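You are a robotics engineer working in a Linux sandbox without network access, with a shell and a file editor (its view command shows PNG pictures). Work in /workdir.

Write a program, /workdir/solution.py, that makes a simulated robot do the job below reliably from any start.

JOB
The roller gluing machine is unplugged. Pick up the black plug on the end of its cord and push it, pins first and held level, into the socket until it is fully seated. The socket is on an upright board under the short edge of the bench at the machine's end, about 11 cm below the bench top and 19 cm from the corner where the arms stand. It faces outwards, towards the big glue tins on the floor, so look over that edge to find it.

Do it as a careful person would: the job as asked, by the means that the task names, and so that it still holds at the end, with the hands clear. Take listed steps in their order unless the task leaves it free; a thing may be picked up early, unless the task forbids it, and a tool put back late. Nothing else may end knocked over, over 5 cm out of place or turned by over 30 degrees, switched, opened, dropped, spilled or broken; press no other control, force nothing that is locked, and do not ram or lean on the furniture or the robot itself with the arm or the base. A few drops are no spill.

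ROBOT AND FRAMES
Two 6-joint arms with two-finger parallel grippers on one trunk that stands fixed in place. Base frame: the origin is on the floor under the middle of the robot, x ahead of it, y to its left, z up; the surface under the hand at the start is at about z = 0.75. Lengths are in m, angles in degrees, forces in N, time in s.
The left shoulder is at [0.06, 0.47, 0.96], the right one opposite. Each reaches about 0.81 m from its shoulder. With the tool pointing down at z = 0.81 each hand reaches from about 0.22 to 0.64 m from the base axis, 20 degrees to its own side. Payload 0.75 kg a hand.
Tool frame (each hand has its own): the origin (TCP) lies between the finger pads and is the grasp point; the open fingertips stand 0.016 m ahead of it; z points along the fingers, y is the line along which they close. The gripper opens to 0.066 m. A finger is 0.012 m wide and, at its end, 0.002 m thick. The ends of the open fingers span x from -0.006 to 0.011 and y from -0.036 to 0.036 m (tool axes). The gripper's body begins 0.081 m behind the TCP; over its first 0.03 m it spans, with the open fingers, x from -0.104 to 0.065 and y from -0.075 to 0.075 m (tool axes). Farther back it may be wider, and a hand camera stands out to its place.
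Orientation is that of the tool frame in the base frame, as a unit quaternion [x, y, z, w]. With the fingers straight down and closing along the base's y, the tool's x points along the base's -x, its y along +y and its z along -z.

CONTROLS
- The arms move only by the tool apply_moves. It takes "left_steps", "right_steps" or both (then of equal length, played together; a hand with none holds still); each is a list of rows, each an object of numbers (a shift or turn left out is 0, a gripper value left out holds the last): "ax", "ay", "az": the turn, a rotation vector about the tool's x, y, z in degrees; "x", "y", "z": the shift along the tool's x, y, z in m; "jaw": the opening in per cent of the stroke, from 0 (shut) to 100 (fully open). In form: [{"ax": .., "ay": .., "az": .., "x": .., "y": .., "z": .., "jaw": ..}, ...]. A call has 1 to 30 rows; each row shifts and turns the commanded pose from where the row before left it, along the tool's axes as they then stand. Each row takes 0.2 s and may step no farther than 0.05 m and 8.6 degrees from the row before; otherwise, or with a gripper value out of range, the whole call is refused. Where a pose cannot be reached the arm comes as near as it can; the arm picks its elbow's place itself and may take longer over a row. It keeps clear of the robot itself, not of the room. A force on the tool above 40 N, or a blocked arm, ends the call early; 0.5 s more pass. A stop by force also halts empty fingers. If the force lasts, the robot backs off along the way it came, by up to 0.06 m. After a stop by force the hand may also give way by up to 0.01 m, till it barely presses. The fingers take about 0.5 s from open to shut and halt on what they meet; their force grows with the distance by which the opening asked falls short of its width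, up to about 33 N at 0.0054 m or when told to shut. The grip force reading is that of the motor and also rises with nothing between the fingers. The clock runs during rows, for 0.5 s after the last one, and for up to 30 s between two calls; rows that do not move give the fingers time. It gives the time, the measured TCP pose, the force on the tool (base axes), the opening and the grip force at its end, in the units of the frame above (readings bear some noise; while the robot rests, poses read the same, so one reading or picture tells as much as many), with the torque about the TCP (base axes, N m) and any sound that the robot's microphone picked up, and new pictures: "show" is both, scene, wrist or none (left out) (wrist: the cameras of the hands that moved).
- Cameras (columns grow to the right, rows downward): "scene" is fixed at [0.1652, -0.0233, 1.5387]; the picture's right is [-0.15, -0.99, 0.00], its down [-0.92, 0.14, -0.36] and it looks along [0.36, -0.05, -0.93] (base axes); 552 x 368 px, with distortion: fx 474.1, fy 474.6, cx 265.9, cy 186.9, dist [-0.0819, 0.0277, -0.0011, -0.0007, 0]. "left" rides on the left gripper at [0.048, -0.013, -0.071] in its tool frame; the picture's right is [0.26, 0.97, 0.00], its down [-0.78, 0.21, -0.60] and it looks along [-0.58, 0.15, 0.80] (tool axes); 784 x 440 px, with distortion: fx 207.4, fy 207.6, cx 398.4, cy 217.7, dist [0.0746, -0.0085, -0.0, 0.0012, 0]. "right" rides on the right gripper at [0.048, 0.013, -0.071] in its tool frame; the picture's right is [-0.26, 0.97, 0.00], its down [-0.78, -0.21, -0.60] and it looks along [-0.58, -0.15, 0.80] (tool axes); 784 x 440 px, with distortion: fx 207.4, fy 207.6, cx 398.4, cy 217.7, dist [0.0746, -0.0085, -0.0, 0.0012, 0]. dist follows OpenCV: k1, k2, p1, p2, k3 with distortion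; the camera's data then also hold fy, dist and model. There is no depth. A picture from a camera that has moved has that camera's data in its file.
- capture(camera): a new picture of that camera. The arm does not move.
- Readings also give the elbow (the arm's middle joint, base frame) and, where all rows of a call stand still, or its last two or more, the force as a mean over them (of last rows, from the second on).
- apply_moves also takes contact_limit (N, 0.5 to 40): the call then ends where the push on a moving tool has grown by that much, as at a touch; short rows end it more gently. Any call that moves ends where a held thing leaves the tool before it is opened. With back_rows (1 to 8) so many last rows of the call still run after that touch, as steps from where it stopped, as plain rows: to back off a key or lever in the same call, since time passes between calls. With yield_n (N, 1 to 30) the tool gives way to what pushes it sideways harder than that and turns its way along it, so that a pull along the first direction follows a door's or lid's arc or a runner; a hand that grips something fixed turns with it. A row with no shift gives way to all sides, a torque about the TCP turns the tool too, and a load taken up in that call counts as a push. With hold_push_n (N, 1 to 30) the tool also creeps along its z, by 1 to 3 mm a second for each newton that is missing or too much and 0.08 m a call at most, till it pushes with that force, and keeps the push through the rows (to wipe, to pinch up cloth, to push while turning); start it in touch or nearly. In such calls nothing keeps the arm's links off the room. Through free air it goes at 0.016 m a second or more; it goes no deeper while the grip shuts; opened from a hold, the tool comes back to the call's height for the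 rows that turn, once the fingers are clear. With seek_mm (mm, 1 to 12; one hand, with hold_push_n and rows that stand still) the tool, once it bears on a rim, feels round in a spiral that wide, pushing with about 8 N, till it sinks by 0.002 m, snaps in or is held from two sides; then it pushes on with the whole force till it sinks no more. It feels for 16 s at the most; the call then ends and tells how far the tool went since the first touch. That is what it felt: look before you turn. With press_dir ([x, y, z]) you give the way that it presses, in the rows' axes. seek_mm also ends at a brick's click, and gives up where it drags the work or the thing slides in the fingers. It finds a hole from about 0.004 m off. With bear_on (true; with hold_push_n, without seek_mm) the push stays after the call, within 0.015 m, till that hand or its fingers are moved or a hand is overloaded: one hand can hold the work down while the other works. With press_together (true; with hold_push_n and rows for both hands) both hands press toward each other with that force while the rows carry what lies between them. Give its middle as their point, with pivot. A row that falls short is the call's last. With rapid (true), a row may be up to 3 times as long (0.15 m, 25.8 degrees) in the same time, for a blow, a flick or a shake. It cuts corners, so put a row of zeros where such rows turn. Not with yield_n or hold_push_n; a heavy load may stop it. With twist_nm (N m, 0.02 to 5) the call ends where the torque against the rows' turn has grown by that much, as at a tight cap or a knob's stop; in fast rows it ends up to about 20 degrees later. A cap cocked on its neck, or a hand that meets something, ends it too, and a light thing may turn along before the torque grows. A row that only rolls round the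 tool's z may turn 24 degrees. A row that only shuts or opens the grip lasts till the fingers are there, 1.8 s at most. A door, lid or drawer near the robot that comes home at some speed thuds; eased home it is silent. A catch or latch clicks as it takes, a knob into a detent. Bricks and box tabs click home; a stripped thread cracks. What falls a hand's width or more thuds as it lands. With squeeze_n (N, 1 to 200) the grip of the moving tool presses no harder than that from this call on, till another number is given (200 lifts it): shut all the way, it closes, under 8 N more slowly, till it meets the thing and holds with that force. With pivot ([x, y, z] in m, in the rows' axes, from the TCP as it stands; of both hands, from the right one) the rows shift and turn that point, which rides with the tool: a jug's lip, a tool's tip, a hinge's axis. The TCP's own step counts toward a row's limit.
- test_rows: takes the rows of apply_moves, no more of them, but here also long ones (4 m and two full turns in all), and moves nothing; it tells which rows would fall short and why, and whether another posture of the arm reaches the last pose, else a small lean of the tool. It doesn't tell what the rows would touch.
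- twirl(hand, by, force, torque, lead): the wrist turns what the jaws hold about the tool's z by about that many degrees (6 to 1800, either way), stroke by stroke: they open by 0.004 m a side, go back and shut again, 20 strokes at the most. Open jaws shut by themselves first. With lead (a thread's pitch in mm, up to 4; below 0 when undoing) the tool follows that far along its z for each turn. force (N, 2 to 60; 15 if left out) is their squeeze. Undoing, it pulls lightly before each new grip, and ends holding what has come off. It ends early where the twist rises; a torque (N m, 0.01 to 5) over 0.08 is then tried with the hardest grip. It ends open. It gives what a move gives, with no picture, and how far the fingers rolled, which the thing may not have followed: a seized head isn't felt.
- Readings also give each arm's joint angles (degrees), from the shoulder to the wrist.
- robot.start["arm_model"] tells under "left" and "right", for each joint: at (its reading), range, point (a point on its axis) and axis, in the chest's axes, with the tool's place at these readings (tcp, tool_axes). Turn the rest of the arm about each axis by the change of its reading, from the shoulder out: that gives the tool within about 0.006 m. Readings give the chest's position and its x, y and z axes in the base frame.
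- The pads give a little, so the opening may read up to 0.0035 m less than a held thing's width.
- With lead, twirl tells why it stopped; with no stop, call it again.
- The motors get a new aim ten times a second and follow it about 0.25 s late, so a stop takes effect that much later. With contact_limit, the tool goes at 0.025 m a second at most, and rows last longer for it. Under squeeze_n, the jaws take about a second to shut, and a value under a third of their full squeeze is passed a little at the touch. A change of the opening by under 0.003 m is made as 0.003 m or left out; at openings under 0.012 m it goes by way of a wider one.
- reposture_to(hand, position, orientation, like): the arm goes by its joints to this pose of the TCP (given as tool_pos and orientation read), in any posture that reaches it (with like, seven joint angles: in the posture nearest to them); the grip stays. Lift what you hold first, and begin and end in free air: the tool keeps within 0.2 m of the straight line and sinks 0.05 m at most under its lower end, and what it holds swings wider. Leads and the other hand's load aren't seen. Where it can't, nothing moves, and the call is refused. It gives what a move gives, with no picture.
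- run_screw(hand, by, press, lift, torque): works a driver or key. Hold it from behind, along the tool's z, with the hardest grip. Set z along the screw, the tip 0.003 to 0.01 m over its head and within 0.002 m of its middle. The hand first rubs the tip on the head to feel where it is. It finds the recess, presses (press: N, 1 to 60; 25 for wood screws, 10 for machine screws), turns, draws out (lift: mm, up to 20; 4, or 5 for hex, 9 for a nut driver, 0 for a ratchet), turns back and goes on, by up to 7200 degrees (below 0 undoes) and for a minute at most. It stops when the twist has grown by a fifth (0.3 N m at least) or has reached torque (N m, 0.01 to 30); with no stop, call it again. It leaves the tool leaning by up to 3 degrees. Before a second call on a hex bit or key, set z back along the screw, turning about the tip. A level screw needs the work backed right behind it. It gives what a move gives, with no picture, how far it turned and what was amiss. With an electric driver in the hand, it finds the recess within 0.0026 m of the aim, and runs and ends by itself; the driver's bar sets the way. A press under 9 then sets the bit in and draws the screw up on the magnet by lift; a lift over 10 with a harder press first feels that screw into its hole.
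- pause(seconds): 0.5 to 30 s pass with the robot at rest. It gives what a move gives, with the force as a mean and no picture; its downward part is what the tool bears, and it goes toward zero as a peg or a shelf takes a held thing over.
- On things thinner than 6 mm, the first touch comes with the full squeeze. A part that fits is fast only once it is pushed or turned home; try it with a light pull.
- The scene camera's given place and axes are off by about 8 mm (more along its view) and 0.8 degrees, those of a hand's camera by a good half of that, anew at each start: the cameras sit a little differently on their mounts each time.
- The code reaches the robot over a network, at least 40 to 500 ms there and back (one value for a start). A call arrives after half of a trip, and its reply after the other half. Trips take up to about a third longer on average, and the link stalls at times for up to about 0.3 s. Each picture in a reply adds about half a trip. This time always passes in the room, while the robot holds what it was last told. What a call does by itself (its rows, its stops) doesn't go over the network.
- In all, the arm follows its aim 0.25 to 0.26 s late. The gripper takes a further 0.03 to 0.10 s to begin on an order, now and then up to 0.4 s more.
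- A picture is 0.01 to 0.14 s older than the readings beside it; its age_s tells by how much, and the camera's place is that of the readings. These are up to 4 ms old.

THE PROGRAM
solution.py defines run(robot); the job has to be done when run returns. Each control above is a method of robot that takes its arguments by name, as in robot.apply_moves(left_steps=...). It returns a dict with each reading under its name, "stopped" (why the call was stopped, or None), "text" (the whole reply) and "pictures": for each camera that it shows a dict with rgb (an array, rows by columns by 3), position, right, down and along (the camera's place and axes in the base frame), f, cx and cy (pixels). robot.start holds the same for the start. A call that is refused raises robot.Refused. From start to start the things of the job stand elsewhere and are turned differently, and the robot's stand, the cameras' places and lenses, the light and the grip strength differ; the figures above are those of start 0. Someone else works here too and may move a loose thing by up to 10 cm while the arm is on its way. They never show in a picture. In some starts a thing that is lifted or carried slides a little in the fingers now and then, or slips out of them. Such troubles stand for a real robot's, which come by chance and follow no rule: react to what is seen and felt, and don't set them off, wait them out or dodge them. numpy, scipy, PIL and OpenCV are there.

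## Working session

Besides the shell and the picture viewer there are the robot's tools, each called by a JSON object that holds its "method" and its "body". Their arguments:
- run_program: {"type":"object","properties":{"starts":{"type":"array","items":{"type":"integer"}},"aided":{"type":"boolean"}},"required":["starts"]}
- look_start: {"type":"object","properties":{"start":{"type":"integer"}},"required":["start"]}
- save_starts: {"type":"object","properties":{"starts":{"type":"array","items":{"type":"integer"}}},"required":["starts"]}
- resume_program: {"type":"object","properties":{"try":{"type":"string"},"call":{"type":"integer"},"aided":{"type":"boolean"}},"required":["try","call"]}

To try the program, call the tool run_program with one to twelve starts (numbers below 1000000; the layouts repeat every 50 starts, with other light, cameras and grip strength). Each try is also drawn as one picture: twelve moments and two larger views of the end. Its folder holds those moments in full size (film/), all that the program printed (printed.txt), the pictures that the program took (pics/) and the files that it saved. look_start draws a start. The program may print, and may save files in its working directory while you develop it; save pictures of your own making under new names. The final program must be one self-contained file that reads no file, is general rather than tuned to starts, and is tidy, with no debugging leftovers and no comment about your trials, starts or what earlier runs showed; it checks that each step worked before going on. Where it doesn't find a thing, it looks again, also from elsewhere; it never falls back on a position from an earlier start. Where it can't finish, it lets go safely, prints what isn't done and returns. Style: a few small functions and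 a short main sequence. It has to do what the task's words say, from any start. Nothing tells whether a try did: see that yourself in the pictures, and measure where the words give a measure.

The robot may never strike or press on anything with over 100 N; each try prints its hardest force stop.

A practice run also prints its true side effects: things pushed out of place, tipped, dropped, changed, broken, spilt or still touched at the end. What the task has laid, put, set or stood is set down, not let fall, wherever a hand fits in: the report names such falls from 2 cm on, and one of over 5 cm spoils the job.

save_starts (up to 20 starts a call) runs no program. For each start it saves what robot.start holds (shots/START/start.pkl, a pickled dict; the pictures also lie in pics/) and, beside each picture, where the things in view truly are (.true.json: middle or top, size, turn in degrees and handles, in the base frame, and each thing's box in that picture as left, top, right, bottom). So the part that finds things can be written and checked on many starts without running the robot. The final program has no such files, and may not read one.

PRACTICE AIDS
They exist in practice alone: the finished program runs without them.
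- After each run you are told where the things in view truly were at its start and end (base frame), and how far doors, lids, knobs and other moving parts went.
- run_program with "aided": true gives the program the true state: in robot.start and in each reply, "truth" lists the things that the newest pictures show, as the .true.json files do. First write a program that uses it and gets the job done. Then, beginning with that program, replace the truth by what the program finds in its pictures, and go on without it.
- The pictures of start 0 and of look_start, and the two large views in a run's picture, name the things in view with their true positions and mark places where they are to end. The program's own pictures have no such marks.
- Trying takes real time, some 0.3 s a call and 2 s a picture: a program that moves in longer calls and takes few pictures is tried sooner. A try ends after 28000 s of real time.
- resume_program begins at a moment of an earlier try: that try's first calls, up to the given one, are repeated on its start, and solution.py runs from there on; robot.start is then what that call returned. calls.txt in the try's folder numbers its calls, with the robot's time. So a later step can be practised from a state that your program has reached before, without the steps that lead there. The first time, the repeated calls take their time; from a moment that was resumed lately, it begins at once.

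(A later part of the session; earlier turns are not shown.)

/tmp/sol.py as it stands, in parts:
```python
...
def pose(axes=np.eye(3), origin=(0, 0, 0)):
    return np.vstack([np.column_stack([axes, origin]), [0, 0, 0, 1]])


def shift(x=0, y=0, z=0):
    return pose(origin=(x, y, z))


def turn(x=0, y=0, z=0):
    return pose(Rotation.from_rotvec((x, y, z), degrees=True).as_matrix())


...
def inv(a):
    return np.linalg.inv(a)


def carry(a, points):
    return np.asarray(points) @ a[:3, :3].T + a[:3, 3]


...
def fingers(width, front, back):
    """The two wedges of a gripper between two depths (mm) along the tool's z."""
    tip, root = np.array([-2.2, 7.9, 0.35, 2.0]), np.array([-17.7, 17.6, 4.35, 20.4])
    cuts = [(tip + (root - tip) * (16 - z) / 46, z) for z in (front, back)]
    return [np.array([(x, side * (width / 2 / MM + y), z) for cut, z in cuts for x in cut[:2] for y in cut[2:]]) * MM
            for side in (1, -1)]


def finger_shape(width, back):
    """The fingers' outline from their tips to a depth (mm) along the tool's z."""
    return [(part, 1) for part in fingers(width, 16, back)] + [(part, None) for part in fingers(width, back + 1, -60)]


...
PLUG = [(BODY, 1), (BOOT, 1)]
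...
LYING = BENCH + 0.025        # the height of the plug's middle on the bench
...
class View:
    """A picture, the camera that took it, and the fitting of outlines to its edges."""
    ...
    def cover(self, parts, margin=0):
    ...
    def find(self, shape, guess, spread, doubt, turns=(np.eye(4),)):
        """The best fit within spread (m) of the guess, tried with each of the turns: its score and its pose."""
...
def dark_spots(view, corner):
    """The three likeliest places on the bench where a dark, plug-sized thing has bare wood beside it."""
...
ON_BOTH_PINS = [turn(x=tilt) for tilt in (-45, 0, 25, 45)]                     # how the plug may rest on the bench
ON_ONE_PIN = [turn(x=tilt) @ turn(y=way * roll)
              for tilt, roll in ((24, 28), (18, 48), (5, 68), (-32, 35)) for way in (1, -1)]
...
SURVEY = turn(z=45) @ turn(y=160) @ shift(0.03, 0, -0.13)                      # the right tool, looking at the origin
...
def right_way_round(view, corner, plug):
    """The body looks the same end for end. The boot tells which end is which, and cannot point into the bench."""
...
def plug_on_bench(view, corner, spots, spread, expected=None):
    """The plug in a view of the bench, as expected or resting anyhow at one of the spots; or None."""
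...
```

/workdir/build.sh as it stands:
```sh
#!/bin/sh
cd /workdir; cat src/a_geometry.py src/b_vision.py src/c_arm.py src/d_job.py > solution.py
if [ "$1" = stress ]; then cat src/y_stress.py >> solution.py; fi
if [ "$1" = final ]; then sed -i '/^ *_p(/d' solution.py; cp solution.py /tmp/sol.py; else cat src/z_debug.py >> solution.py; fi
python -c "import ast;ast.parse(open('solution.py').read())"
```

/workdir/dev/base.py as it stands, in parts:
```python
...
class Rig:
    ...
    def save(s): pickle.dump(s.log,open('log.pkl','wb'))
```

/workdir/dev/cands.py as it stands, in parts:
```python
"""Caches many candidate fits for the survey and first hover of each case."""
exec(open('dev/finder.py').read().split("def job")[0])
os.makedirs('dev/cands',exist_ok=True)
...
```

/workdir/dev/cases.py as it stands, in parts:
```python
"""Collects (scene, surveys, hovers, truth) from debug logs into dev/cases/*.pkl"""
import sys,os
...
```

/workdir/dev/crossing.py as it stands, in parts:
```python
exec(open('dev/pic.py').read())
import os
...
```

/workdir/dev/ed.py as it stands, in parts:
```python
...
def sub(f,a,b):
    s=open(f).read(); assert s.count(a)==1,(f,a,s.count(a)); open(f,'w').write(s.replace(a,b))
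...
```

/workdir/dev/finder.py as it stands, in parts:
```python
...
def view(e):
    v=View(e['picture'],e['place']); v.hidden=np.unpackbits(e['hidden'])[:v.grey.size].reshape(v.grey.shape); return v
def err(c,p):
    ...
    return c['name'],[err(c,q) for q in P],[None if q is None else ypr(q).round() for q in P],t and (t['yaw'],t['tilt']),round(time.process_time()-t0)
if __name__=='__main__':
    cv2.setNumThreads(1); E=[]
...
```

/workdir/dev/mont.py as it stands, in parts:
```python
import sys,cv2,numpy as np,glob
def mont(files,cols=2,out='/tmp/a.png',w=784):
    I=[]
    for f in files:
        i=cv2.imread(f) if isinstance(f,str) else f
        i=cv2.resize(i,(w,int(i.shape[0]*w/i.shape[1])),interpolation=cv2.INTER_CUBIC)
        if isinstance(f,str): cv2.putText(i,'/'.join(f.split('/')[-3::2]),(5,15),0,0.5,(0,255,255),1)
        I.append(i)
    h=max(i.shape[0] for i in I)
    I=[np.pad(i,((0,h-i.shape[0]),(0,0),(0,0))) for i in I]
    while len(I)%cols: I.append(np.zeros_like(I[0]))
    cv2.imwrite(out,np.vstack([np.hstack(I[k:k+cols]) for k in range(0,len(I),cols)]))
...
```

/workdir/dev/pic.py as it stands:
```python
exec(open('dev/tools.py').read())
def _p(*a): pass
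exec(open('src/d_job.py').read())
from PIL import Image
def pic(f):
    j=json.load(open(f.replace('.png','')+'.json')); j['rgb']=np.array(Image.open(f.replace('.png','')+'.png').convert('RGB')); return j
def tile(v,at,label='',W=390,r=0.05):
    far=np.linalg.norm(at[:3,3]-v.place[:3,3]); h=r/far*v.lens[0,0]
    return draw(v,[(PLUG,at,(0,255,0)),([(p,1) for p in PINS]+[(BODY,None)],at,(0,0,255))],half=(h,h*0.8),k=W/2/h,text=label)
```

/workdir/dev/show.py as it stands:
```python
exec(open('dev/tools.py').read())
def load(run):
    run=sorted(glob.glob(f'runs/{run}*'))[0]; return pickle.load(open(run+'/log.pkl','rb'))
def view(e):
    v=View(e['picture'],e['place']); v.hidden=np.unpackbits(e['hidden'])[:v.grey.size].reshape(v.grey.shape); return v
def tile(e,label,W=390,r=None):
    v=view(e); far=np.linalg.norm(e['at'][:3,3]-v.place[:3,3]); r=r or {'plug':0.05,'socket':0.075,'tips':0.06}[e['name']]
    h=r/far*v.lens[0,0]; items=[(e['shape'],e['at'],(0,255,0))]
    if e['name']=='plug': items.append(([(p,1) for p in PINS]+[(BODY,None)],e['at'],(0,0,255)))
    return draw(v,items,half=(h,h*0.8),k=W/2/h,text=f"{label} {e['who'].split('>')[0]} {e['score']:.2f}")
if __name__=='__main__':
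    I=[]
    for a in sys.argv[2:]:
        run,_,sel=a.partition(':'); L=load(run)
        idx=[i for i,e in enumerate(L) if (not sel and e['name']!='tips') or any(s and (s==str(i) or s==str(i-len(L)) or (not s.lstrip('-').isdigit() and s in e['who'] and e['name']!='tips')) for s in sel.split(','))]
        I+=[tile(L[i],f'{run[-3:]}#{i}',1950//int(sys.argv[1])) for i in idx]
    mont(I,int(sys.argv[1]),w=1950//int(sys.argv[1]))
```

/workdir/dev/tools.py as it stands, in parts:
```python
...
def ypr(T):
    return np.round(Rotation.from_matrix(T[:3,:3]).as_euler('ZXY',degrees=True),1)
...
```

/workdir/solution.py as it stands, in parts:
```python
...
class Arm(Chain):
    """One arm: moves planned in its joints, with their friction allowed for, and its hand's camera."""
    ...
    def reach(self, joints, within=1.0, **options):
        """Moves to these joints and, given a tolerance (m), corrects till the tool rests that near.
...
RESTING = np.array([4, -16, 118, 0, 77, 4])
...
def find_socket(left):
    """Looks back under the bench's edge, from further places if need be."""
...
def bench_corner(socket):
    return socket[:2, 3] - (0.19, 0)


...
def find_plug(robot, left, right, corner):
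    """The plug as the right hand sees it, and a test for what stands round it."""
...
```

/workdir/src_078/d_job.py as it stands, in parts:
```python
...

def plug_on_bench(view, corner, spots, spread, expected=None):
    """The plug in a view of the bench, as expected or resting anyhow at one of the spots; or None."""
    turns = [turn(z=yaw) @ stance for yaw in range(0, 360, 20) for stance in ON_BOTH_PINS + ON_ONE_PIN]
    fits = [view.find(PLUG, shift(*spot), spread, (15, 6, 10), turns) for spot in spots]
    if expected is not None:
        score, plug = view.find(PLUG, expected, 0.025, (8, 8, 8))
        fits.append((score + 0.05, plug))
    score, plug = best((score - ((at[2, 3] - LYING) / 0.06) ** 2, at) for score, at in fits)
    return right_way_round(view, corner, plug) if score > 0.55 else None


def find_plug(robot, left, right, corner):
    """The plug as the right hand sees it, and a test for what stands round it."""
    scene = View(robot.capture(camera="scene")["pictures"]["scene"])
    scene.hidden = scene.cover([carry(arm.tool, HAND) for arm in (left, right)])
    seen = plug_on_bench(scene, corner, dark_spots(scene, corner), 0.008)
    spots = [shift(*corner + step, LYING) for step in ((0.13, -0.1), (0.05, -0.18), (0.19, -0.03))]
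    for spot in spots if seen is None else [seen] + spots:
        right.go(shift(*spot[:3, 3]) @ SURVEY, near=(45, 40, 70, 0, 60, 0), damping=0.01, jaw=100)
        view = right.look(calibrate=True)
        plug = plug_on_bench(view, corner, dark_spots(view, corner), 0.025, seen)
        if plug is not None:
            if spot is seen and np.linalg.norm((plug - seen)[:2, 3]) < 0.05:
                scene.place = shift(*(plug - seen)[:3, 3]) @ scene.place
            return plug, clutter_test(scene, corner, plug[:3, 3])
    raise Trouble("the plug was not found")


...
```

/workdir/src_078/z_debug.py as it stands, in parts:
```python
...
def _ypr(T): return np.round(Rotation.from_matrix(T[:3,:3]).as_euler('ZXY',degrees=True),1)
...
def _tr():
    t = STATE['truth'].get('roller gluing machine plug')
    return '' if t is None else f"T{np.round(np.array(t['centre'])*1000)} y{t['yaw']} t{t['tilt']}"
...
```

```bash
cd /workdir && cat > dev/e14.py <<'E'
exec(open('dev/pic.py').read())
d='runs/079_start634/pics/'
corner=np.array([0.29,0.01])
turns = [turn(z=yaw) @ stance for yaw in range(0, 360, 20) for stance in ON_BOTH_PINS + ON_ONE_PIN]
T=[]
for sc,h in (('043_scene','045_right'),('066_scene','068_right'),('088_scene','090_right')):
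    s=View(pic(d+sc)); sp=dark_spots(s,corner); seen=plug_on_bench(s,corner,sp,0.008)
    print('scene',sp.round(3).tolist(),seen is None)
    for q in sp:
        a,b=s.find(PLUG,shift(*q),0.008,(15,6,10),turns); print('   ',round(a,2),b[:3,3].round(3),ypr(b)); T.append(tile(s,b,f'{a:.2f}',W=260))
    v=View(pic(d+h))
    cam=pose(np.column_stack([[-0.26,0.97,0],[-0.78,-0.21,-0.60],[-0.58,-0.15,0.80]]),(0.048,0.013,-0.071)); cam[:3,:3]=Rotation.from_matrix(cam[:3,:3]).as_matrix()
    tool=v.place@inv(cam)
    sc_,t=v.find(finger_shape(0.066,-20),tool,0.018,(0.3,0.3,0.3)); v.place=tool@inv(t)@v.place
    v.hidden=v.cover([carry(tool,p) for p in fingers(0.066,16,-60)],3)
    spots=dark_spots(v,corner); print(' hand',round(sc_,2),spots.round(3).tolist(), 'aimed at', (tool@inv(SURVEY))[:3,3].round(3))
    for q in spots:
        a,b=v.find(PLUG,shift(*q),0.025,(15,6,10),turns); print('   ',round(a,2),b[:3,3].round(3),ypr(b)); T.append(tile(v,b,f'{a:.2f}',W=260))
W=Image.new('RGB',(260*6,210*((len(T)+5)//6)))
for i,t in enumerate(T): W.paste(t if isinstance(t,Image.Image) else Image.fromarray(t),(260*(i%6),210*(i//6)))
W.save('/tmp/a.png')
E
python dev/e14.py
```

```text
scene [[0.37, -0.074, 0.775]] True
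    0.55 [ 0.368 -0.066  0.778] [ 2.3 22.5  1.9]
 hand 0.8 [[0.614, -0.09, 0.775], [0.37, -0.082, 0.775]] aimed at [ 0.396 -0.095  0.77 ]
    0.64 [ 0.598 -0.101  0.792] [37.3  5.6  4.1]
    0.67 [ 0.393 -0.082  0.744] [175.8  20.6 -67.7]
scene [[0.37, -0.074, 0.775]] True
    0.54 [ 0.369 -0.066  0.778] [ 0.3 12.7  2.7]
 hand 0.79 [[0.614, -0.09, 0.775], [0.37, -0.08, 0.775]] aimed at [ 0.394 -0.096  0.775]
    0.67 [ 0.587 -0.106  0.797] [ -7.1 -16.1  35.3]
    0.67 [ 0.366 -0.065  0.786] [-167.8  -29.6   31.1]
scene [[0.37, -0.074, 0.775]] True
    0.55 [ 0.369 -0.066  0.778] [ 0.  12.5  2.8]
 hand 0.78 [[0.614, -0.09, 0.775], [0.368, -0.084, 0.775]] aimed at [ 0.397 -0.096  0.772]
    0.67 [ 0.587 -0.106  0.797] [ -6.6 -16.7  32.8]
    0.69 [ 0.394 -0.083  0.745] [-100.7  -54.    -6.5]
```

View /tmp/a.png

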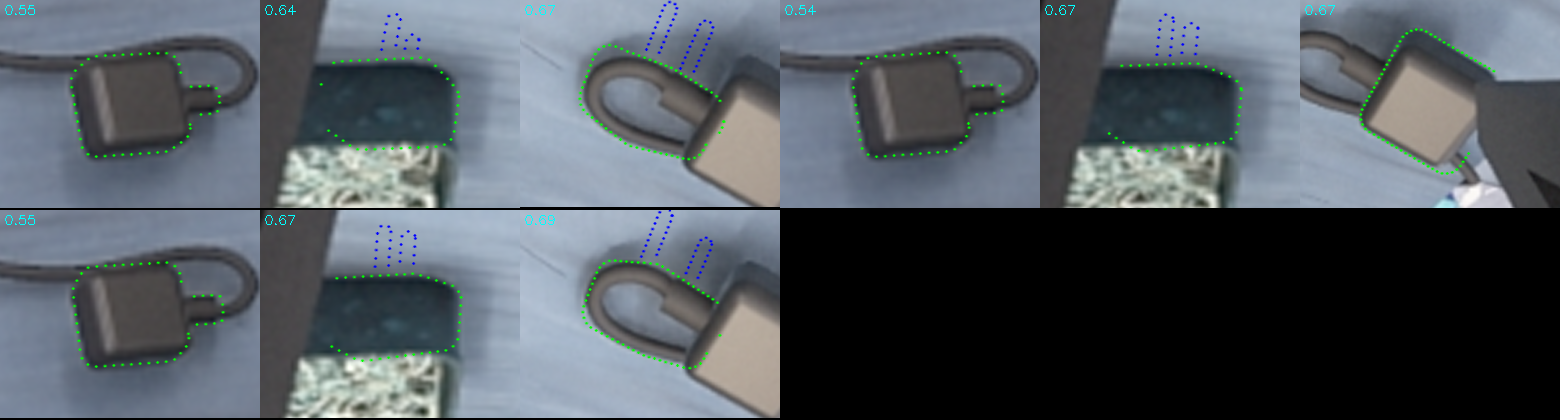

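```bash
cd /workdir && python dev/cases.py 070 077 078; ls dev/cases | wc -l; cat > dev/e15.py <<'E'
exec(open('dev/finder.py').read().split("def job")[0])
turns = [turn(z=yaw) @ stance for yaw in range(0, 360, 20) for stance in ON_BOTH_PINS + ON_ONE_PIN]
def job(f):
    c=pickle.load(open(f,'rb')); corner=c['socket'][:2,3]-(0.19,0)
    if not c['hovers'] or c['hovers'][-1]['score']<0.65: return None
    r=c['hovers'][-1]['at']; s=view(c['scene'][0]); tr,fa=0,0
    for q in dark_spots(s,corner):
        a,b=s.find(PLUG,shift(*q),0.008,(15,6,10),turns); a-=((b[2,3]-LYING)/0.06)**2
        if np.linalg.norm((b-r)[:2,3])<0.05: tr=max(tr,a)
        else: fa=max(fa,a)
    h=view(c['surveys'][0])
    return c['name'],tr,fa,(r[:2,3]-corner),[np.linalg.norm(q-r[:3,3]) for q in dark_spots(h,corner)]
if __name__=='__main__':
    cv2.setNumThreads(1)
    with Pool(2) as P: E=[r for r in P.imap(job,sorted(glob.glob('dev/cases/*'))) if r]
    pickle.dump(E,open('/tmp/e15.pkl','wb'))
    print(len(E)); print('true',np.sort([e[1] for e in E]).round(2)[:25]); print('false',np.sort([e[2] for e in E]).round(2)[-40:])
    print([(e[0],round(e[1],2),round(e[2],2)) for e in E if e[1]<e[2]+0.1])
    X=np.array([e[3] for e in E]); print(X.min(0),X.max(0))
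    print(np.sort([d for e in E for d in e[4] if d>0.03]).round(2))
E
timeout 570 python dev/e15.py
```

```text
249multiprocessing.pool.RemoteTraceback: 
"""
Traceback (most recent call last):
  File "/workdir/dev/e15.py", line 6, in job
    r=c['hovers'][-1]['at']; s=view(c['scene'][0]); tr,fa=0,0
                               ~~~~^^^^^^^^^^^^^^^
  File "<string>", line 6, in view
TypeError: View.__init__() takes 2 positional arguments but 3 were given
"""

The above exception was the direct cause of the following exception:

Traceback (most recent call last):
  File "/workdir/dev/e15.py", line 15, in <module>
    with Pool(2) as P: E=[r for r in P.imap(job,sorted(glob.glob('dev/cases/*'))) if r]
                                     ~~~~~~^^^^^^^^^^^^^^^^^^^^^^^^^^^^^^^^^^^^^^
TypeError: View.__init__() takes 2 positional arguments but 3 were given
```

```bash
cd /workdir && sed -i "s/v=View(e\['picture'\],e\['place'\]);/v=View(e['picture']); v.place=e['place'];/" dev/finder.py && timeout 575 python dev/e15.py
```

```text
205
true [0.38 0.61 0.62 0.63 0.63 0.64 0.64 0.64 0.65 0.65 0.65 0.66 0.66 0.66 0.66 0.66 0.67 0.67 0.68 0.68 0.69 0.69 0.69 0.69 0.69]
false [0.   0.   0.   0.   0.3  0.31 0.32 0.35 0.35 0.35 0.36 0.36 0.38 0.38 0.39 0.39 0.4  0.4  0.41 0.41 0.41 0.41 0.41 0.42 0.42 0.42 0.43 0.43 0.44 0.44 0.45 0.45 0.45 0.45 0.45 0.46 0.46 0.48 0.48
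 0.49]
[]
[ 0.0473 -0.2076] [ 0.2444 -0.0011]
[0.03 0.03 0.03 0.03 0.08 0.09 0.09 0.1  0.1  0.1  0.11 0.11 0.11 0.11 0.11 0.11 0.11 0.11 0.11 0.11 0.11 0.11 0.11 0.11 0.12 0.12 0.12 0.12 0.12 0.12 0.12 0.12 0.12 0.12 0.12 0.12 0.12 0.12 0.12
 0.12 0.12 0.13 0.13 0.13 0.13 0.13 0.13 0.13 0.13 0.13 0.13 0.13 0.13 0.13 0.13 0.13 0.14 0.14 0.14 0.15 0.15 0.15 0.15 0.15 0.15 0.15 0.15 0.16 0.16 0.16 0.16 0.16 0.16 0.16 0.16 0.16 0.16 0.16
 0.16 0.16 0.16 0.16 0.16 0.16 0.17 0.18 0.18 0.18 0.18 0.18 0.18 0.18 0.18 0.18 0.18 0.18 0.18 0.19 0.19 0.19 0.19 0.19 0.19 0.19 0.19 0.19 0.19 0.19 0.19 0.19 0.19 0.2  0.2  0.2  0.2  0.2  0.2
 0.2  0.2  0.2  0.2  0.2  0.2  0.2  0.2  0.2  0.2  0.2  0.2  0.21 0.21 0.21 0.21 0.21 0.21 0.21 0.21 0.21 0.21 0.21 0.21 0.21 0.21 0.22 0.22 0.22 0.22 0.22 0.22 0.22 0.22 0.22 0.22 0.22 0.22 0.22
 0.22 0.22 0.22 0.22 0.22 0.22 0.22 0.22 0.23 0.23 0.23 0.23 0.23 0.23 0.23 0.23 0.23 0.23 0.23 0.23 0.23 0.23 0.24 0.24 0.24 0.24 0.24 0.24 0.24 0.24 0.24 0.24 0.24 0.24 0.24 0.24 0.24 0.25 0.25
 0.25 0.25 0.25 0.26 0.26 0.26 0.26 0.27 0.27 0.27 0.27 0.27 0.27 0.27 0.27 0.28 0.29 0.3  0.32 0.32 0.32 0.33 0.34]
```

```bash
cd /workdir && python - <<'E'
exec(open('dev/ed.py').read())
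sub(D,'def plug_on_bench(view, corner, spots, spread, expected=None):','def plug_on_bench(view, corner, spots, spread, expected=None, least=0.55):')
sub(D,'return right_way_round(view, corner, plug) if score > 0.55 else None','return right_way_round(view, corner, plug) if score > least else None')
sub(D,'''    """The plug as the right hand sees it, and a test for what stands round it."""''','''    """The plug as the right hand sees it from near, and a test for what stands round it.
    The scene camera only tells where to look first."""''')
sub(D,'dark_spots(scene, corner), 0.008)','dark_spots(scene, corner), 0.008, least=0.35)')
sub(D,'for step in ((0.13, -0.1), (0.05, -0.18), (0.19, -0.03))]','for step in itertools.product((0.1, 0.2), (-0.06, -0.17))]')
sub(D,'''        plug = plug_on_bench(view, corner, dark_spots(view, corner), 0.025, seen)
''','''        nearby = [at for at in dark_spots(view, corner) if np.linalg.norm(at - spot[:3, 3]) < 0.13]
        plug = plug_on_bench(view, corner, nearby, 0.025, seen if spot is seen else None)
''')
E
./build.sh; cat dev/resume.py | head -40; cat src/x_spots.py
```

```text
# builds solution.py for a resumed try that begins with the plug in the left hand:  python dev/resume.py START LOGRUN BODYFILE
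import sys,pickle,subprocess,numpy as np
from scipy.spatial.transform import Rotation
start,logrun,body=sys.argv[1:4]
S=pickle.load(open(f'shots/{start}/start.pkl','rb')); LOG=pickle.load(open(f'runs/{logrun}/log.pkl','rb'))
e=[e for e in LOG if 'check_hold' in e['who']][0]; r=e['reply']
tool=np.eye(4); tool[:3,:3]=Rotation.from_quat(r['left_orientation']).as_matrix(); tool[:3,3]=r['left_tool_pos']
mount=np.linalg.inv(tool)@e['place']
socket=max([e for e in LOG if 'find_socket' in e['who'] and e['name']=='socket'][:3],key=lambda e:e['score'])['at']
subprocess.run(['./build.sh'])
def plain(x):
    if isinstance(x,dict): return {k:plain(v) for k,v in x.items()}
    return np.asarray(x).tolist()
open('solution.py','a').write(f'''
def _run(robot):
    robot.start = dict(robot.start); robot.start.setdefault("arm_model", {plain(S['arm_model'])!r})
    robot.start["pictures"] = dict(left=dict(rgb=0), right=dict(rgb=0))
    left, right = Arm(robot, "left"), Arm(robot, "right")
    left.other, right.other = right, left
    left.mount = np.array({mount.tolist()!r}); socket = np.array({socket.tolist()!r})
    grip = usable_boot_grips(left, socket)[0]
    left.held = left.first_held = inv(grip); left.taken_at = left.joints
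'''+open(body).read())

TABLE = [([0.5732, -0.1001, 1.5418, 4.7410000000000005], (0, 0, 0)), ([0.1868, 0.0506, 1.5706, 4.329], (0, -10, 0)), ([0.2361, -0.0385, 1.5701, 4.7410000000000005], (0, -10, 1)), ([0.5242, -0.0909, 1.5591, 4.7410000000000005], (-10, 0, 0)), ([0.1502, -0.1328, 1.5414, 4.7410000000000005], (-10, 0, 1)), ([0.1732, -0.1253, 1.6369, 4.7410000000000005], (-5, -7, 0)), ([0.0962, 0.0131, 1.5312, 4.7410000000000005], (-5, -7, 1)), ([0.5856, 0.0155, 1.5089, 4.7410000000000005], (-5, -7, 0.5))]
_run1 = run
def run(robot):
    global COMBO
    p = robot.start["pictures"]["scene"]
    COMBO = min(TABLE, key=lambda t: np.linalg.norm(np.r_[p["position"], p["f"] / 100] - t[0]))[1]
    print(COMBO)
    _run1(robot)
_push1 = push
def push(left, socket, tip, back):
    global push
    push = _push1
    spot = socket @ shift(COMBO[0] * MM, COMBO[1] * MM)
    way = unit(carry(socket, ((1 - COMBO[2]) * COMBO[0] * MM, (1 - COMBO[2]) * COMBO[1] * MM, -0.008)) - carry(spot, (0, 0, back)))
    _p('   spot', between(socket, spot)[:2] * 1000, COMBO[2])
    left.grip(0)
    left.go(spot @ shift(z=back + 0.003), tip, within=0.002, stride=0.01, damping=0.2)
    for force in (4, 7, 10, 13, 16, 18, 20, 22, 24, 26, 28):
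        off = between(spot, left.tool @ tip)
        _p('   finger', force, off * (1e3, 1e3, 1e3, 1, 1, 1))
        if np.hypot(*off[:2]) > 0.01 or not left.press(spot @ shift(z=off[2]), tip, force * way) or left.clicked:
            break
    left.relax()
    left.go(shift(-0.005, 0.025, 0.01) @ left.tool, stride=0.01, damping=0.5)
    left.grip(100)
```

```bash
cd /workdir && ./build.sh && cat >> solution.py <<'E'
_pob = plug_on_bench
def plug_on_bench(view, *a, **k):
    if view.size[0] == 552: return None
    STATE['n'] += 1
    return _pob(view, *a, **k)
def _run(robot):
    left, right = Arm(robot, "left"), Arm(robot, "right")
    left.other, right.other = right, left
    right.reach(RESTING)
    socket = find_socket(left)
    plug, _ = find_plug(robot, left, right, bench_corner(socket))
    print('views', STATE['n'], plug[:3, 3] * 1000, _ypr(plug), _tr())
E
```

```text
(no output)
```

{"method": "run_program", "body": {"starts": [829,837,839,828,827,832,830,834], "aided": true}}

```text
start 829: the program ran to its end; ended at 24 s after 12 calls; force stops 0; side effects: none; picture: runs/080_start829/film.png
truly, at the start (base frame, m): roller gluing machine plug middle [0.557, -0.243, 0.771], turned 115.0 degrees; socket middle [0.53, -0.052, 0.64], turned -180.0 degrees; wooden mallet middle [0.794, -0.366, 0.804], turned 151.0 degrees; white work tray middle [0.665, -0.435, 0.765], turned 90.0 degrees; tangle of rubber bands middle [0.737, -0.254, 0.769], turned 105.0 degrees; tangle of rubber bands middle [0.715, -0.17, 0.769], turned 105.0 degrees; tangle of rubber bands middle [0.759, -0.335, 0.769], turned 105.0 degrees
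truly, at the end (base frame, m): roller gluing machine plug middle [0.557, -0.243, 0.771], turned 115.0 degrees; socket middle [0.53, -0.052, 0.64], turned -180.0 degrees; wooden mallet middle [0.794, -0.366, 0.804], turned 151.0 degrees; tangle of rubber bands middle [0.715, -0.17, 0.769], turned 105.0 degrees; tangle of rubber bands middle [0.737, -0.254, 0.769], turned 105.0 degrees; white work tray middle [0.665, -0.435, 0.765], turned 90.0 degrees; tangle of rubber bands middle [0.759, -0.335, 0.769], turned 105.0 degrees; rubber band tin middle [0.766, -0.245, 0.769], turned 105.0 degrees; tangle of rubber bands middle [0.773, -0.155, 0.769], turned 105.0 degrees; tangle of rubber bands middle [0.795, -0.237, 0.769], turned 105.0 degrees; leather strip middle [0.853, -0.264, 0.751], turned 108.0 degrees; roller gluing machine cord middle [0.723, -0.057, 0.664]; glue pot lid middle [0.82, -0.459, 0.834], turned 90.0 degrees; yellow glue pot middle [0.82, -0.459, 0.793], turned 90.0 degrees; yellow pull ring middle [0.771, -0.509, 0.752], turned 98.0 degrees; red tin cap middle [0.394, 0.327, 0.359], turned 93.0 degrees
views 4 [ 556.7 -243.3  780.2] [115.5   9.8   1.5] T[ 557. -243.  771.] y115.0 t9

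start 837: the program ran to its end; ended at 19 s after 10 calls; force stops 0; side effects: none; picture: runs/080_start837/film.png
truly, at the start (base frame, m): roller gluing machine plug middle [0.582, -0.006, 0.771], turned 119.0 degrees; socket middle [0.53, 0.048, 0.64], turned -180.0 degrees; rubber stamp middle [0.645, -0.65, 0.79], turned 90.0 degrees; small shoe heel middle [0.644, -0.796, 0.759], turned -65.0 degrees; large shoe heel middle [0.629, -0.85, 0.758], turned 93.0 degrees
truly, at the end (base frame, m): roller gluing machine plug middle [0.582, -0.006, 0.771], turned 119.0 degrees; socket middle [0.53, 0.048, 0.64], turned -180.0 degrees; tangle of rubber bands middle [0.715, -0.07, 0.769], turned 105.0 degrees; wooden mallet middle [0.795, -0.266, 0.804], turned 151.0 degrees; tangle of rubber bands middle [0.737, -0.153, 0.769], turned 105.0 degrees; tangle of rubber bands middle [0.773, -0.055, 0.769], turned 105.0 degrees; rubber band tin middle [0.766, -0.144, 0.769], turned 105.0 degrees; tangle of rubber bands middle [0.795, -0.137, 0.769], turned 105.0 degrees; tangle of rubber bands middle [0.759, -0.234, 0.769], turned 105.0 degrees; white work tray middle [0.665, -0.335, 0.765], turned 90.0 degrees; roller gluing machine cord middle [0.769, 0.06, 0.599]; tangle of rubber bands middle [0.817, -0.219, 0.769], turned 105.0 degrees; leather strip middle [0.853, -0.163, 0.751], turned 108.0 degrees
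views 3 [579.3 -13.2 778. ] [113.3   0.4  -3.8] T[582.  -6. 771.] y119.0 t1

start 839: the program ran to its end; ended at 13 s after 6 calls; force stops 0; side effects: none; picture: runs/080_start839/film.png
truly, at the start (base frame, m): roller gluing machine plug middle [0.328, -0.098, 0.771], turned -141.0 degrees; socket middle [0.43, -0.002, 0.64], turned -180.0 degrees; wooden mallet middle [0.695, -0.316, 0.804], turned 151.0 degrees; roller gluing machine cord middle [0.519, 0.007, 0.648]; tangle of rubber bands middle [0.615, -0.12, 0.769], turned 105.0 degrees; tangle of rubber bands middle [0.637, -0.203, 0.769], turned 105.0 degrees; white work tray middle [0.565, -0.385, 0.765], turned 90.0 degrees; tangle of rubber bands middle [0.673, -0.105, 0.769], turned 105.0 degrees; tangle of rubber bands middle [0.659, -0.284, 0.769], turned 105.0 degrees; rubber band tin middle [0.666, -0.194, 0.769], turned 105.0 degrees; tangle of rubber bands middle [0.695, -0.187, 0.769], turned 105.0 degrees
truly, at the end (base frame, m): roller gluing machine plug middle [0.328, -0.098, 0.771], turned -141.0 degrees; socket middle [0.43, -0.002, 0.64], turned -180.0 degrees; roller gluing machine cord middle [0.519, 0.007, 0.648]; tangle of rubber bands middle [0.615, -0.12, 0.769], turned 105.0 degrees; wooden mallet middle [0.695, -0.316, 0.804], turned 151.0 degrees; tangle of rubber bands middle [0.673, -0.105, 0.769], turned 105.0 degrees; tangle of rubber bands middle [0.637, -0.203, 0.769], turned 105.0 degrees; rubber band tin middle [0.666, -0.194, 0.769], turned 105.0 degrees; white work tray middle [0.565, -0.385, 0.765], turned 90.0 degrees; tangle of rubber bands middle [0.695, -0.187, 0.769], turned 105.0 degrees; tangle of rubber bands middle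 [0.659, -0.284, 0.769], turned 105.0 degrees; tangle of rubber bands middle [0.717, -0.269, 0.769], turned 105.0 degrees
views 1 [327.9 -90.8 781.7] [-141.1    2.     0.6] T[328. -98. 771.] y-141.0 t4

start 828: the program ran to its end; ended at 15 s after 6 calls; force stops 0; side effects: none; picture: runs/080_start828/film.png
truly, at the start (base frame, m): roller gluing machine plug middle [0.326, -0.056, 0.769], turned 26.0 degrees; socket middle [0.43, 0.048, 0.64], turned -180.0 degrees; wooden mallet middle [0.694, -0.266, 0.804], turned 151.0 degrees; tangle of rubber bands middle [0.615, -0.07, 0.769], turned 105.0 degrees; tangle of rubber bands middle [0.637, -0.154, 0.769], turned 105.0 degrees; white work tray middle [0.565, -0.335, 0.765], turned 90.0 degrees; rubber band tin middle [0.666, -0.145, 0.769], turned 105.0 degrees; tangle of rubber bands middle [0.673, -0.055, 0.769], turned 105.0 degrees; roller gluing machine cord middle [0.567, 0.039, 0.678]; tangle of rubber bands middle [0.695, -0.137, 0.769], turned 105.0 degrees
truly, at the end (base frame, m): roller gluing machine plug middle [0.326, -0.056, 0.769], turned 26.0 degrees; socket middle [0.43, 0.048, 0.64], turned -180.0 degrees; roller gluing machine cord middle [0.567, 0.039, 0.678]; tangle of rubber bands middle [0.615, -0.07, 0.769], turned 105.0 degrees; tangle of rubber bands middle [0.673, -0.055, 0.769], turned 105.0 degrees; wooden mallet middle [0.694, -0.266, 0.804], turned 151.0 degrees; tangle of rubber bands middle [0.637, -0.154, 0.769], turned 105.0 degrees; rubber band tin middle [0.666, -0.145, 0.769], turned 105.0 degrees; tangle of rubber bands middle [0.695, -0.137, 0.769], turned 105.0 degrees; white work tray middle [0.565, -0.335, 0.765], turned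 90.0 degrees; tangle of rubber bands middle [0.659, -0.235, 0.769], turned 105.0 degrees; leather strip middle [0.777, -0.136, 0.751], turned 116.0 degrees
views 1 [331.5 -55.3 778.1] [28.5 25.5 -2.1] T[326. -56. 769.] y26.0 t29

start 827: the program ran to its end; ended at 13 s after 6 calls; force stops 0; side effects: none; picture: runs/080_start827/film.png
truly, at the start (base frame, m): roller gluing machine plug middle [0.378, -0.165, 0.77], turned 64.0 degrees; socket middle [0.48, -0.052, 0.64], turned -180.0 degrees; wooden mallet middle [0.745, -0.366, 0.804], turned 151.0 degrees; white work tray middle [0.615, -0.435, 0.765], turned 90.0 degrees; tangle of rubber bands middle [0.688, -0.253, 0.769], turned 105.0 degrees; tangle of rubber bands middle [0.665, -0.17, 0.769], turned 105.0 degrees; tangle of rubber bands middle [0.709, -0.334, 0.769], turned 105.0 degrees; roller gluing machine cord middle [0.621, -0.05, 0.664]; rubber band tin middle [0.716, -0.244, 0.769], turned 105.0 degrees
truly, at the end (base frame, m): roller gluing machine plug middle [0.378, -0.165, 0.77], turned 64.0 degrees; socket middle [0.48, -0.052, 0.64], turned -180.0 degrees; roller gluing machine cord middle [0.621, -0.05, 0.664]; tangle of rubber bands middle [0.665, -0.17, 0.769], turned 105.0 degrees; wooden mallet middle [0.745, -0.366, 0.804], turned 151.0 degrees; tangle of rubber bands middle [0.688, -0.253, 0.769], turned 105.0 degrees; tangle of rubber bands middle [0.723, -0.155, 0.769], turned 105.0 degrees; rubber band tin middle [0.716, -0.244, 0.769], turned 105.0 degrees; white work tray middle [0.615, -0.435, 0.765], turned 90.0 degrees; tangle of rubber bands middle [0.745, -0.237, 0.769], turned 105.0 degrees; tangle of rubber bands middle [0.709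, -0.334, 0.769], turned 105.0 degrees; red tin cap middle [0.343, 0.327, 0.359], turned 93.0 degrees
views 1 [ 381.5 -167.8  779.1] [64.3 25.5  0.4] T[ 378. -165.  770.] y64.0 t27

start 832: the program ran to its end; ended at 15 s after 8 calls; force stops 0; side effects: none; picture: runs/080_start832/film.png
truly, at the start (base frame, m): roller gluing machine plug middle [0.5, -0.162, 0.771], turned 171.0 degrees; socket middle [0.53, -0.002, 0.64], turned -180.0 degrees; wooden mallet middle [0.794, -0.316, 0.804], turned 151.0 degrees; white work tray middle [0.665, -0.385, 0.765], turned 90.0 degrees; tangle of rubber bands middle [0.737, -0.204, 0.769], turned 105.0 degrees; tangle of rubber bands middle [0.759, -0.285, 0.769], turned 105.0 degrees; tangle of rubber bands middle [0.715, -0.12, 0.769], turned 105.0 degrees; rubber band tin middle [0.766, -0.195, 0.769], turned 105.0 degrees; tangle of rubber bands middle [0.795, -0.187, 0.769], turned 105.0 degrees; glue pot lid middle [0.82, -0.409, 0.834], turned 90.0 degrees; tangle of rubber bands middle [0.817, -0.269, 0.769], turned 105.0 degrees; batch card middle [0.652, -0.57, 0.759], turned 99.0 degrees; tangle of rubber bands middle [0.773, -0.105, 0.769], turned 105.0 degrees; yellow pull ring middle [0.771, -0.459, 0.752], turned 98.0 degrees; yellow glue pot middle [0.82, -0.409, 0.793], turned 90.0 degrees
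truly, at the end (base frame, m): roller gluing machine plug middle [0.5, -0.162, 0.771], turned 171.0 degrees; socket middle [0.53, -0.002, 0.64], turned -180.0 degrees; roller gluing machine cord middle [0.678, -0.003, 0.643]; wooden mallet middle [0.794, -0.316, 0.804], turned 151.0 degrees; white work tray middle [0.665, -0.385, 0.765], turned 90.0 degrees; tangle of rubber bands middle [0.715, -0.12, 0.769], turned 105.0 degrees; tangle of rubber bands middle [0.737, -0.204, 0.769], turned 105.0 degrees; tangle of rubber bands middle [0.759, -0.285, 0.769], turned 105.0 degrees; rubber band tin middle [0.766, -0.195, 0.769], turned 105.0 degrees; tangle of rubber bands middle [0.773, -0.105, 0.769], turned 105.0 degrees; tangle of rubber bands middle [0.795, -0.187, 0.769], turned 105.0 degrees; red tin cap middle [0.394, 0.377, 0.359], turned 93.0 degrees; tangle of rubber bands middle [0.817, -0.269, 0.769], turned 105.0 degrees
views 2 [ 497.4 -174.6  770.5] [167.3   5.4  -1.2] T[ 500. -162.  771.] y171.0 t1

start 830: the program ran to its end; ended at 13 s after 6 calls; force stops 0; side effects: none; picture: runs/080_start830/film.png
truly, at the start (base frame, m): roller gluing machine plug middle [0.395, -0.011, 0.766], turned -153.0 degrees; socket middle [0.48, -0.002, 0.64], turned -180.0 degrees; wooden mallet middle [0.745, -0.316, 0.804], turned 151.0 degrees; tangle of rubber bands middle [0.665, -0.12, 0.769], turned 105.0 degrees; tangle of rubber bands middle [0.687, -0.203, 0.769], turned 105.0 degrees; tangle of rubber bands middle [0.723, -0.105, 0.769], turned 105.0 degrees; white work tray middle [0.615, -0.385, 0.765], turned 90.0 degrees; rubber band tin middle [0.716, -0.194, 0.769], turned 105.0 degrees
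truly, at the end (base frame, m): roller gluing machine plug middle [0.395, -0.011, 0.766], turned -153.0 degrees; socket middle [0.48, -0.002, 0.64], turned -180.0 degrees; roller gluing machine cord middle [0.601, 0.006, 0.585]; tangle of rubber bands middle [0.665, -0.12, 0.769], turned 105.0 degrees; wooden mallet middle [0.745, -0.316, 0.804], turned 151.0 degrees; tangle of rubber bands middle [0.723, -0.105, 0.769], turned 105.0 degrees; tangle of rubber bands middle [0.687, -0.203, 0.769], turned 105.0 degrees; rubber band tin middle [0.716, -0.194, 0.769], turned 105.0 degrees; white work tray middle [0.615, -0.385, 0.765], turned 90.0 degrees; tangle of rubber bands middle [0.709, -0.284, 0.769], turned 105.0 degrees
views 1 [391.4  -8.2 770.3] [-149.8   42.    -4.8] T[395. -11. 766.] y-153.0 t45

start 834: the program ran to its end; ended at 14 s after 6 calls; force stops 0; side effects: none; picture: runs/080_start834/film.png
truly, at the start (base frame, m): roller gluing machine plug middle [0.436, -0.042, 0.771], turned -11.0 degrees; socket middle [0.48, -0.002, 0.64], turned -180.0 degrees; wooden mallet middle [0.744, -0.316, 0.804], turned 151.0 degrees; white work tray middle [0.615, -0.385, 0.765], turned 90.0 degrees; tangle of rubber bands middle [0.687, -0.204, 0.769], turned 105.0 degrees; tangle of rubber bands middle [0.709, -0.285, 0.769], turned 105.0 degrees; tangle of rubber bands middle [0.665, -0.12, 0.769], turned 105.0 degrees; rubber band tin middle [0.716, -0.195, 0.769], turned 105.0 degrees; tangle of rubber bands middle [0.745, -0.187, 0.769], turned 105.0 degrees; tangle of rubber bands middle [0.767, -0.269, 0.769], turned 105.0 degrees; glue pot lid middle [0.77, -0.409, 0.834], turned 90.0 degrees; tangle of rubber bands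 middle [0.723, -0.105, 0.769], turned 105.0 degrees; yellow glue pot middle [0.77, -0.409, 0.793], turned 90.0 degrees; yellow pull ring middle [0.721, -0.459, 0.752], turned 98.0 degrees; batch card middle [0.602, -0.57, 0.759], turned 99.0 degrees; glued block of batch cards middle [0.598, -0.575, 0.755], turned 92.0 degrees
truly, at the end (base frame, m): roller gluing machine plug middle [0.436, -0.042, 0.771], turned -11.0 degrees; socket middle [0.48, -0.002, 0.64], turned -180.0 degrees; roller gluing machine cord middle [0.61, -0.002, 0.65]; tangle of rubber bands middle [0.665, -0.12, 0.769], turned 105.0 degrees; wooden mallet middle [0.744, -0.316, 0.804], turned 151.0 degrees; tangle of rubber bands middle [0.723, -0.105, 0.769], turned 105.0 degrees; tangle of rubber bands middle [0.687, -0.204, 0.769], turned 105.0 degrees; white work tray middle [0.615, -0.385, 0.765], turned 90.0 degrees; rubber band tin middle [0.716, -0.195, 0.769], turned 105.0 degrees; tangle of rubber bands middle [0.709, -0.285, 0.769], turned 105.0 degrees; tangle of rubber bands middle [0.745, -0.187, 0.769], turned 105.0 degrees
views 1 [434.4 -36.  786.5] [-12.4  -6.6  -2.8] T[436. -42. 771.] y-11.0 t1
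```

```bash
cd /workdir && ./build.sh && tail -3 solution.py
```

```text
    try: _run(_Spy(robot))
    except Exception: _p(traceback.format_exc()); print(traceback.format_exc()[-300:])
    pickle.dump(LOG, open('log.pkl', 'wb'))
```

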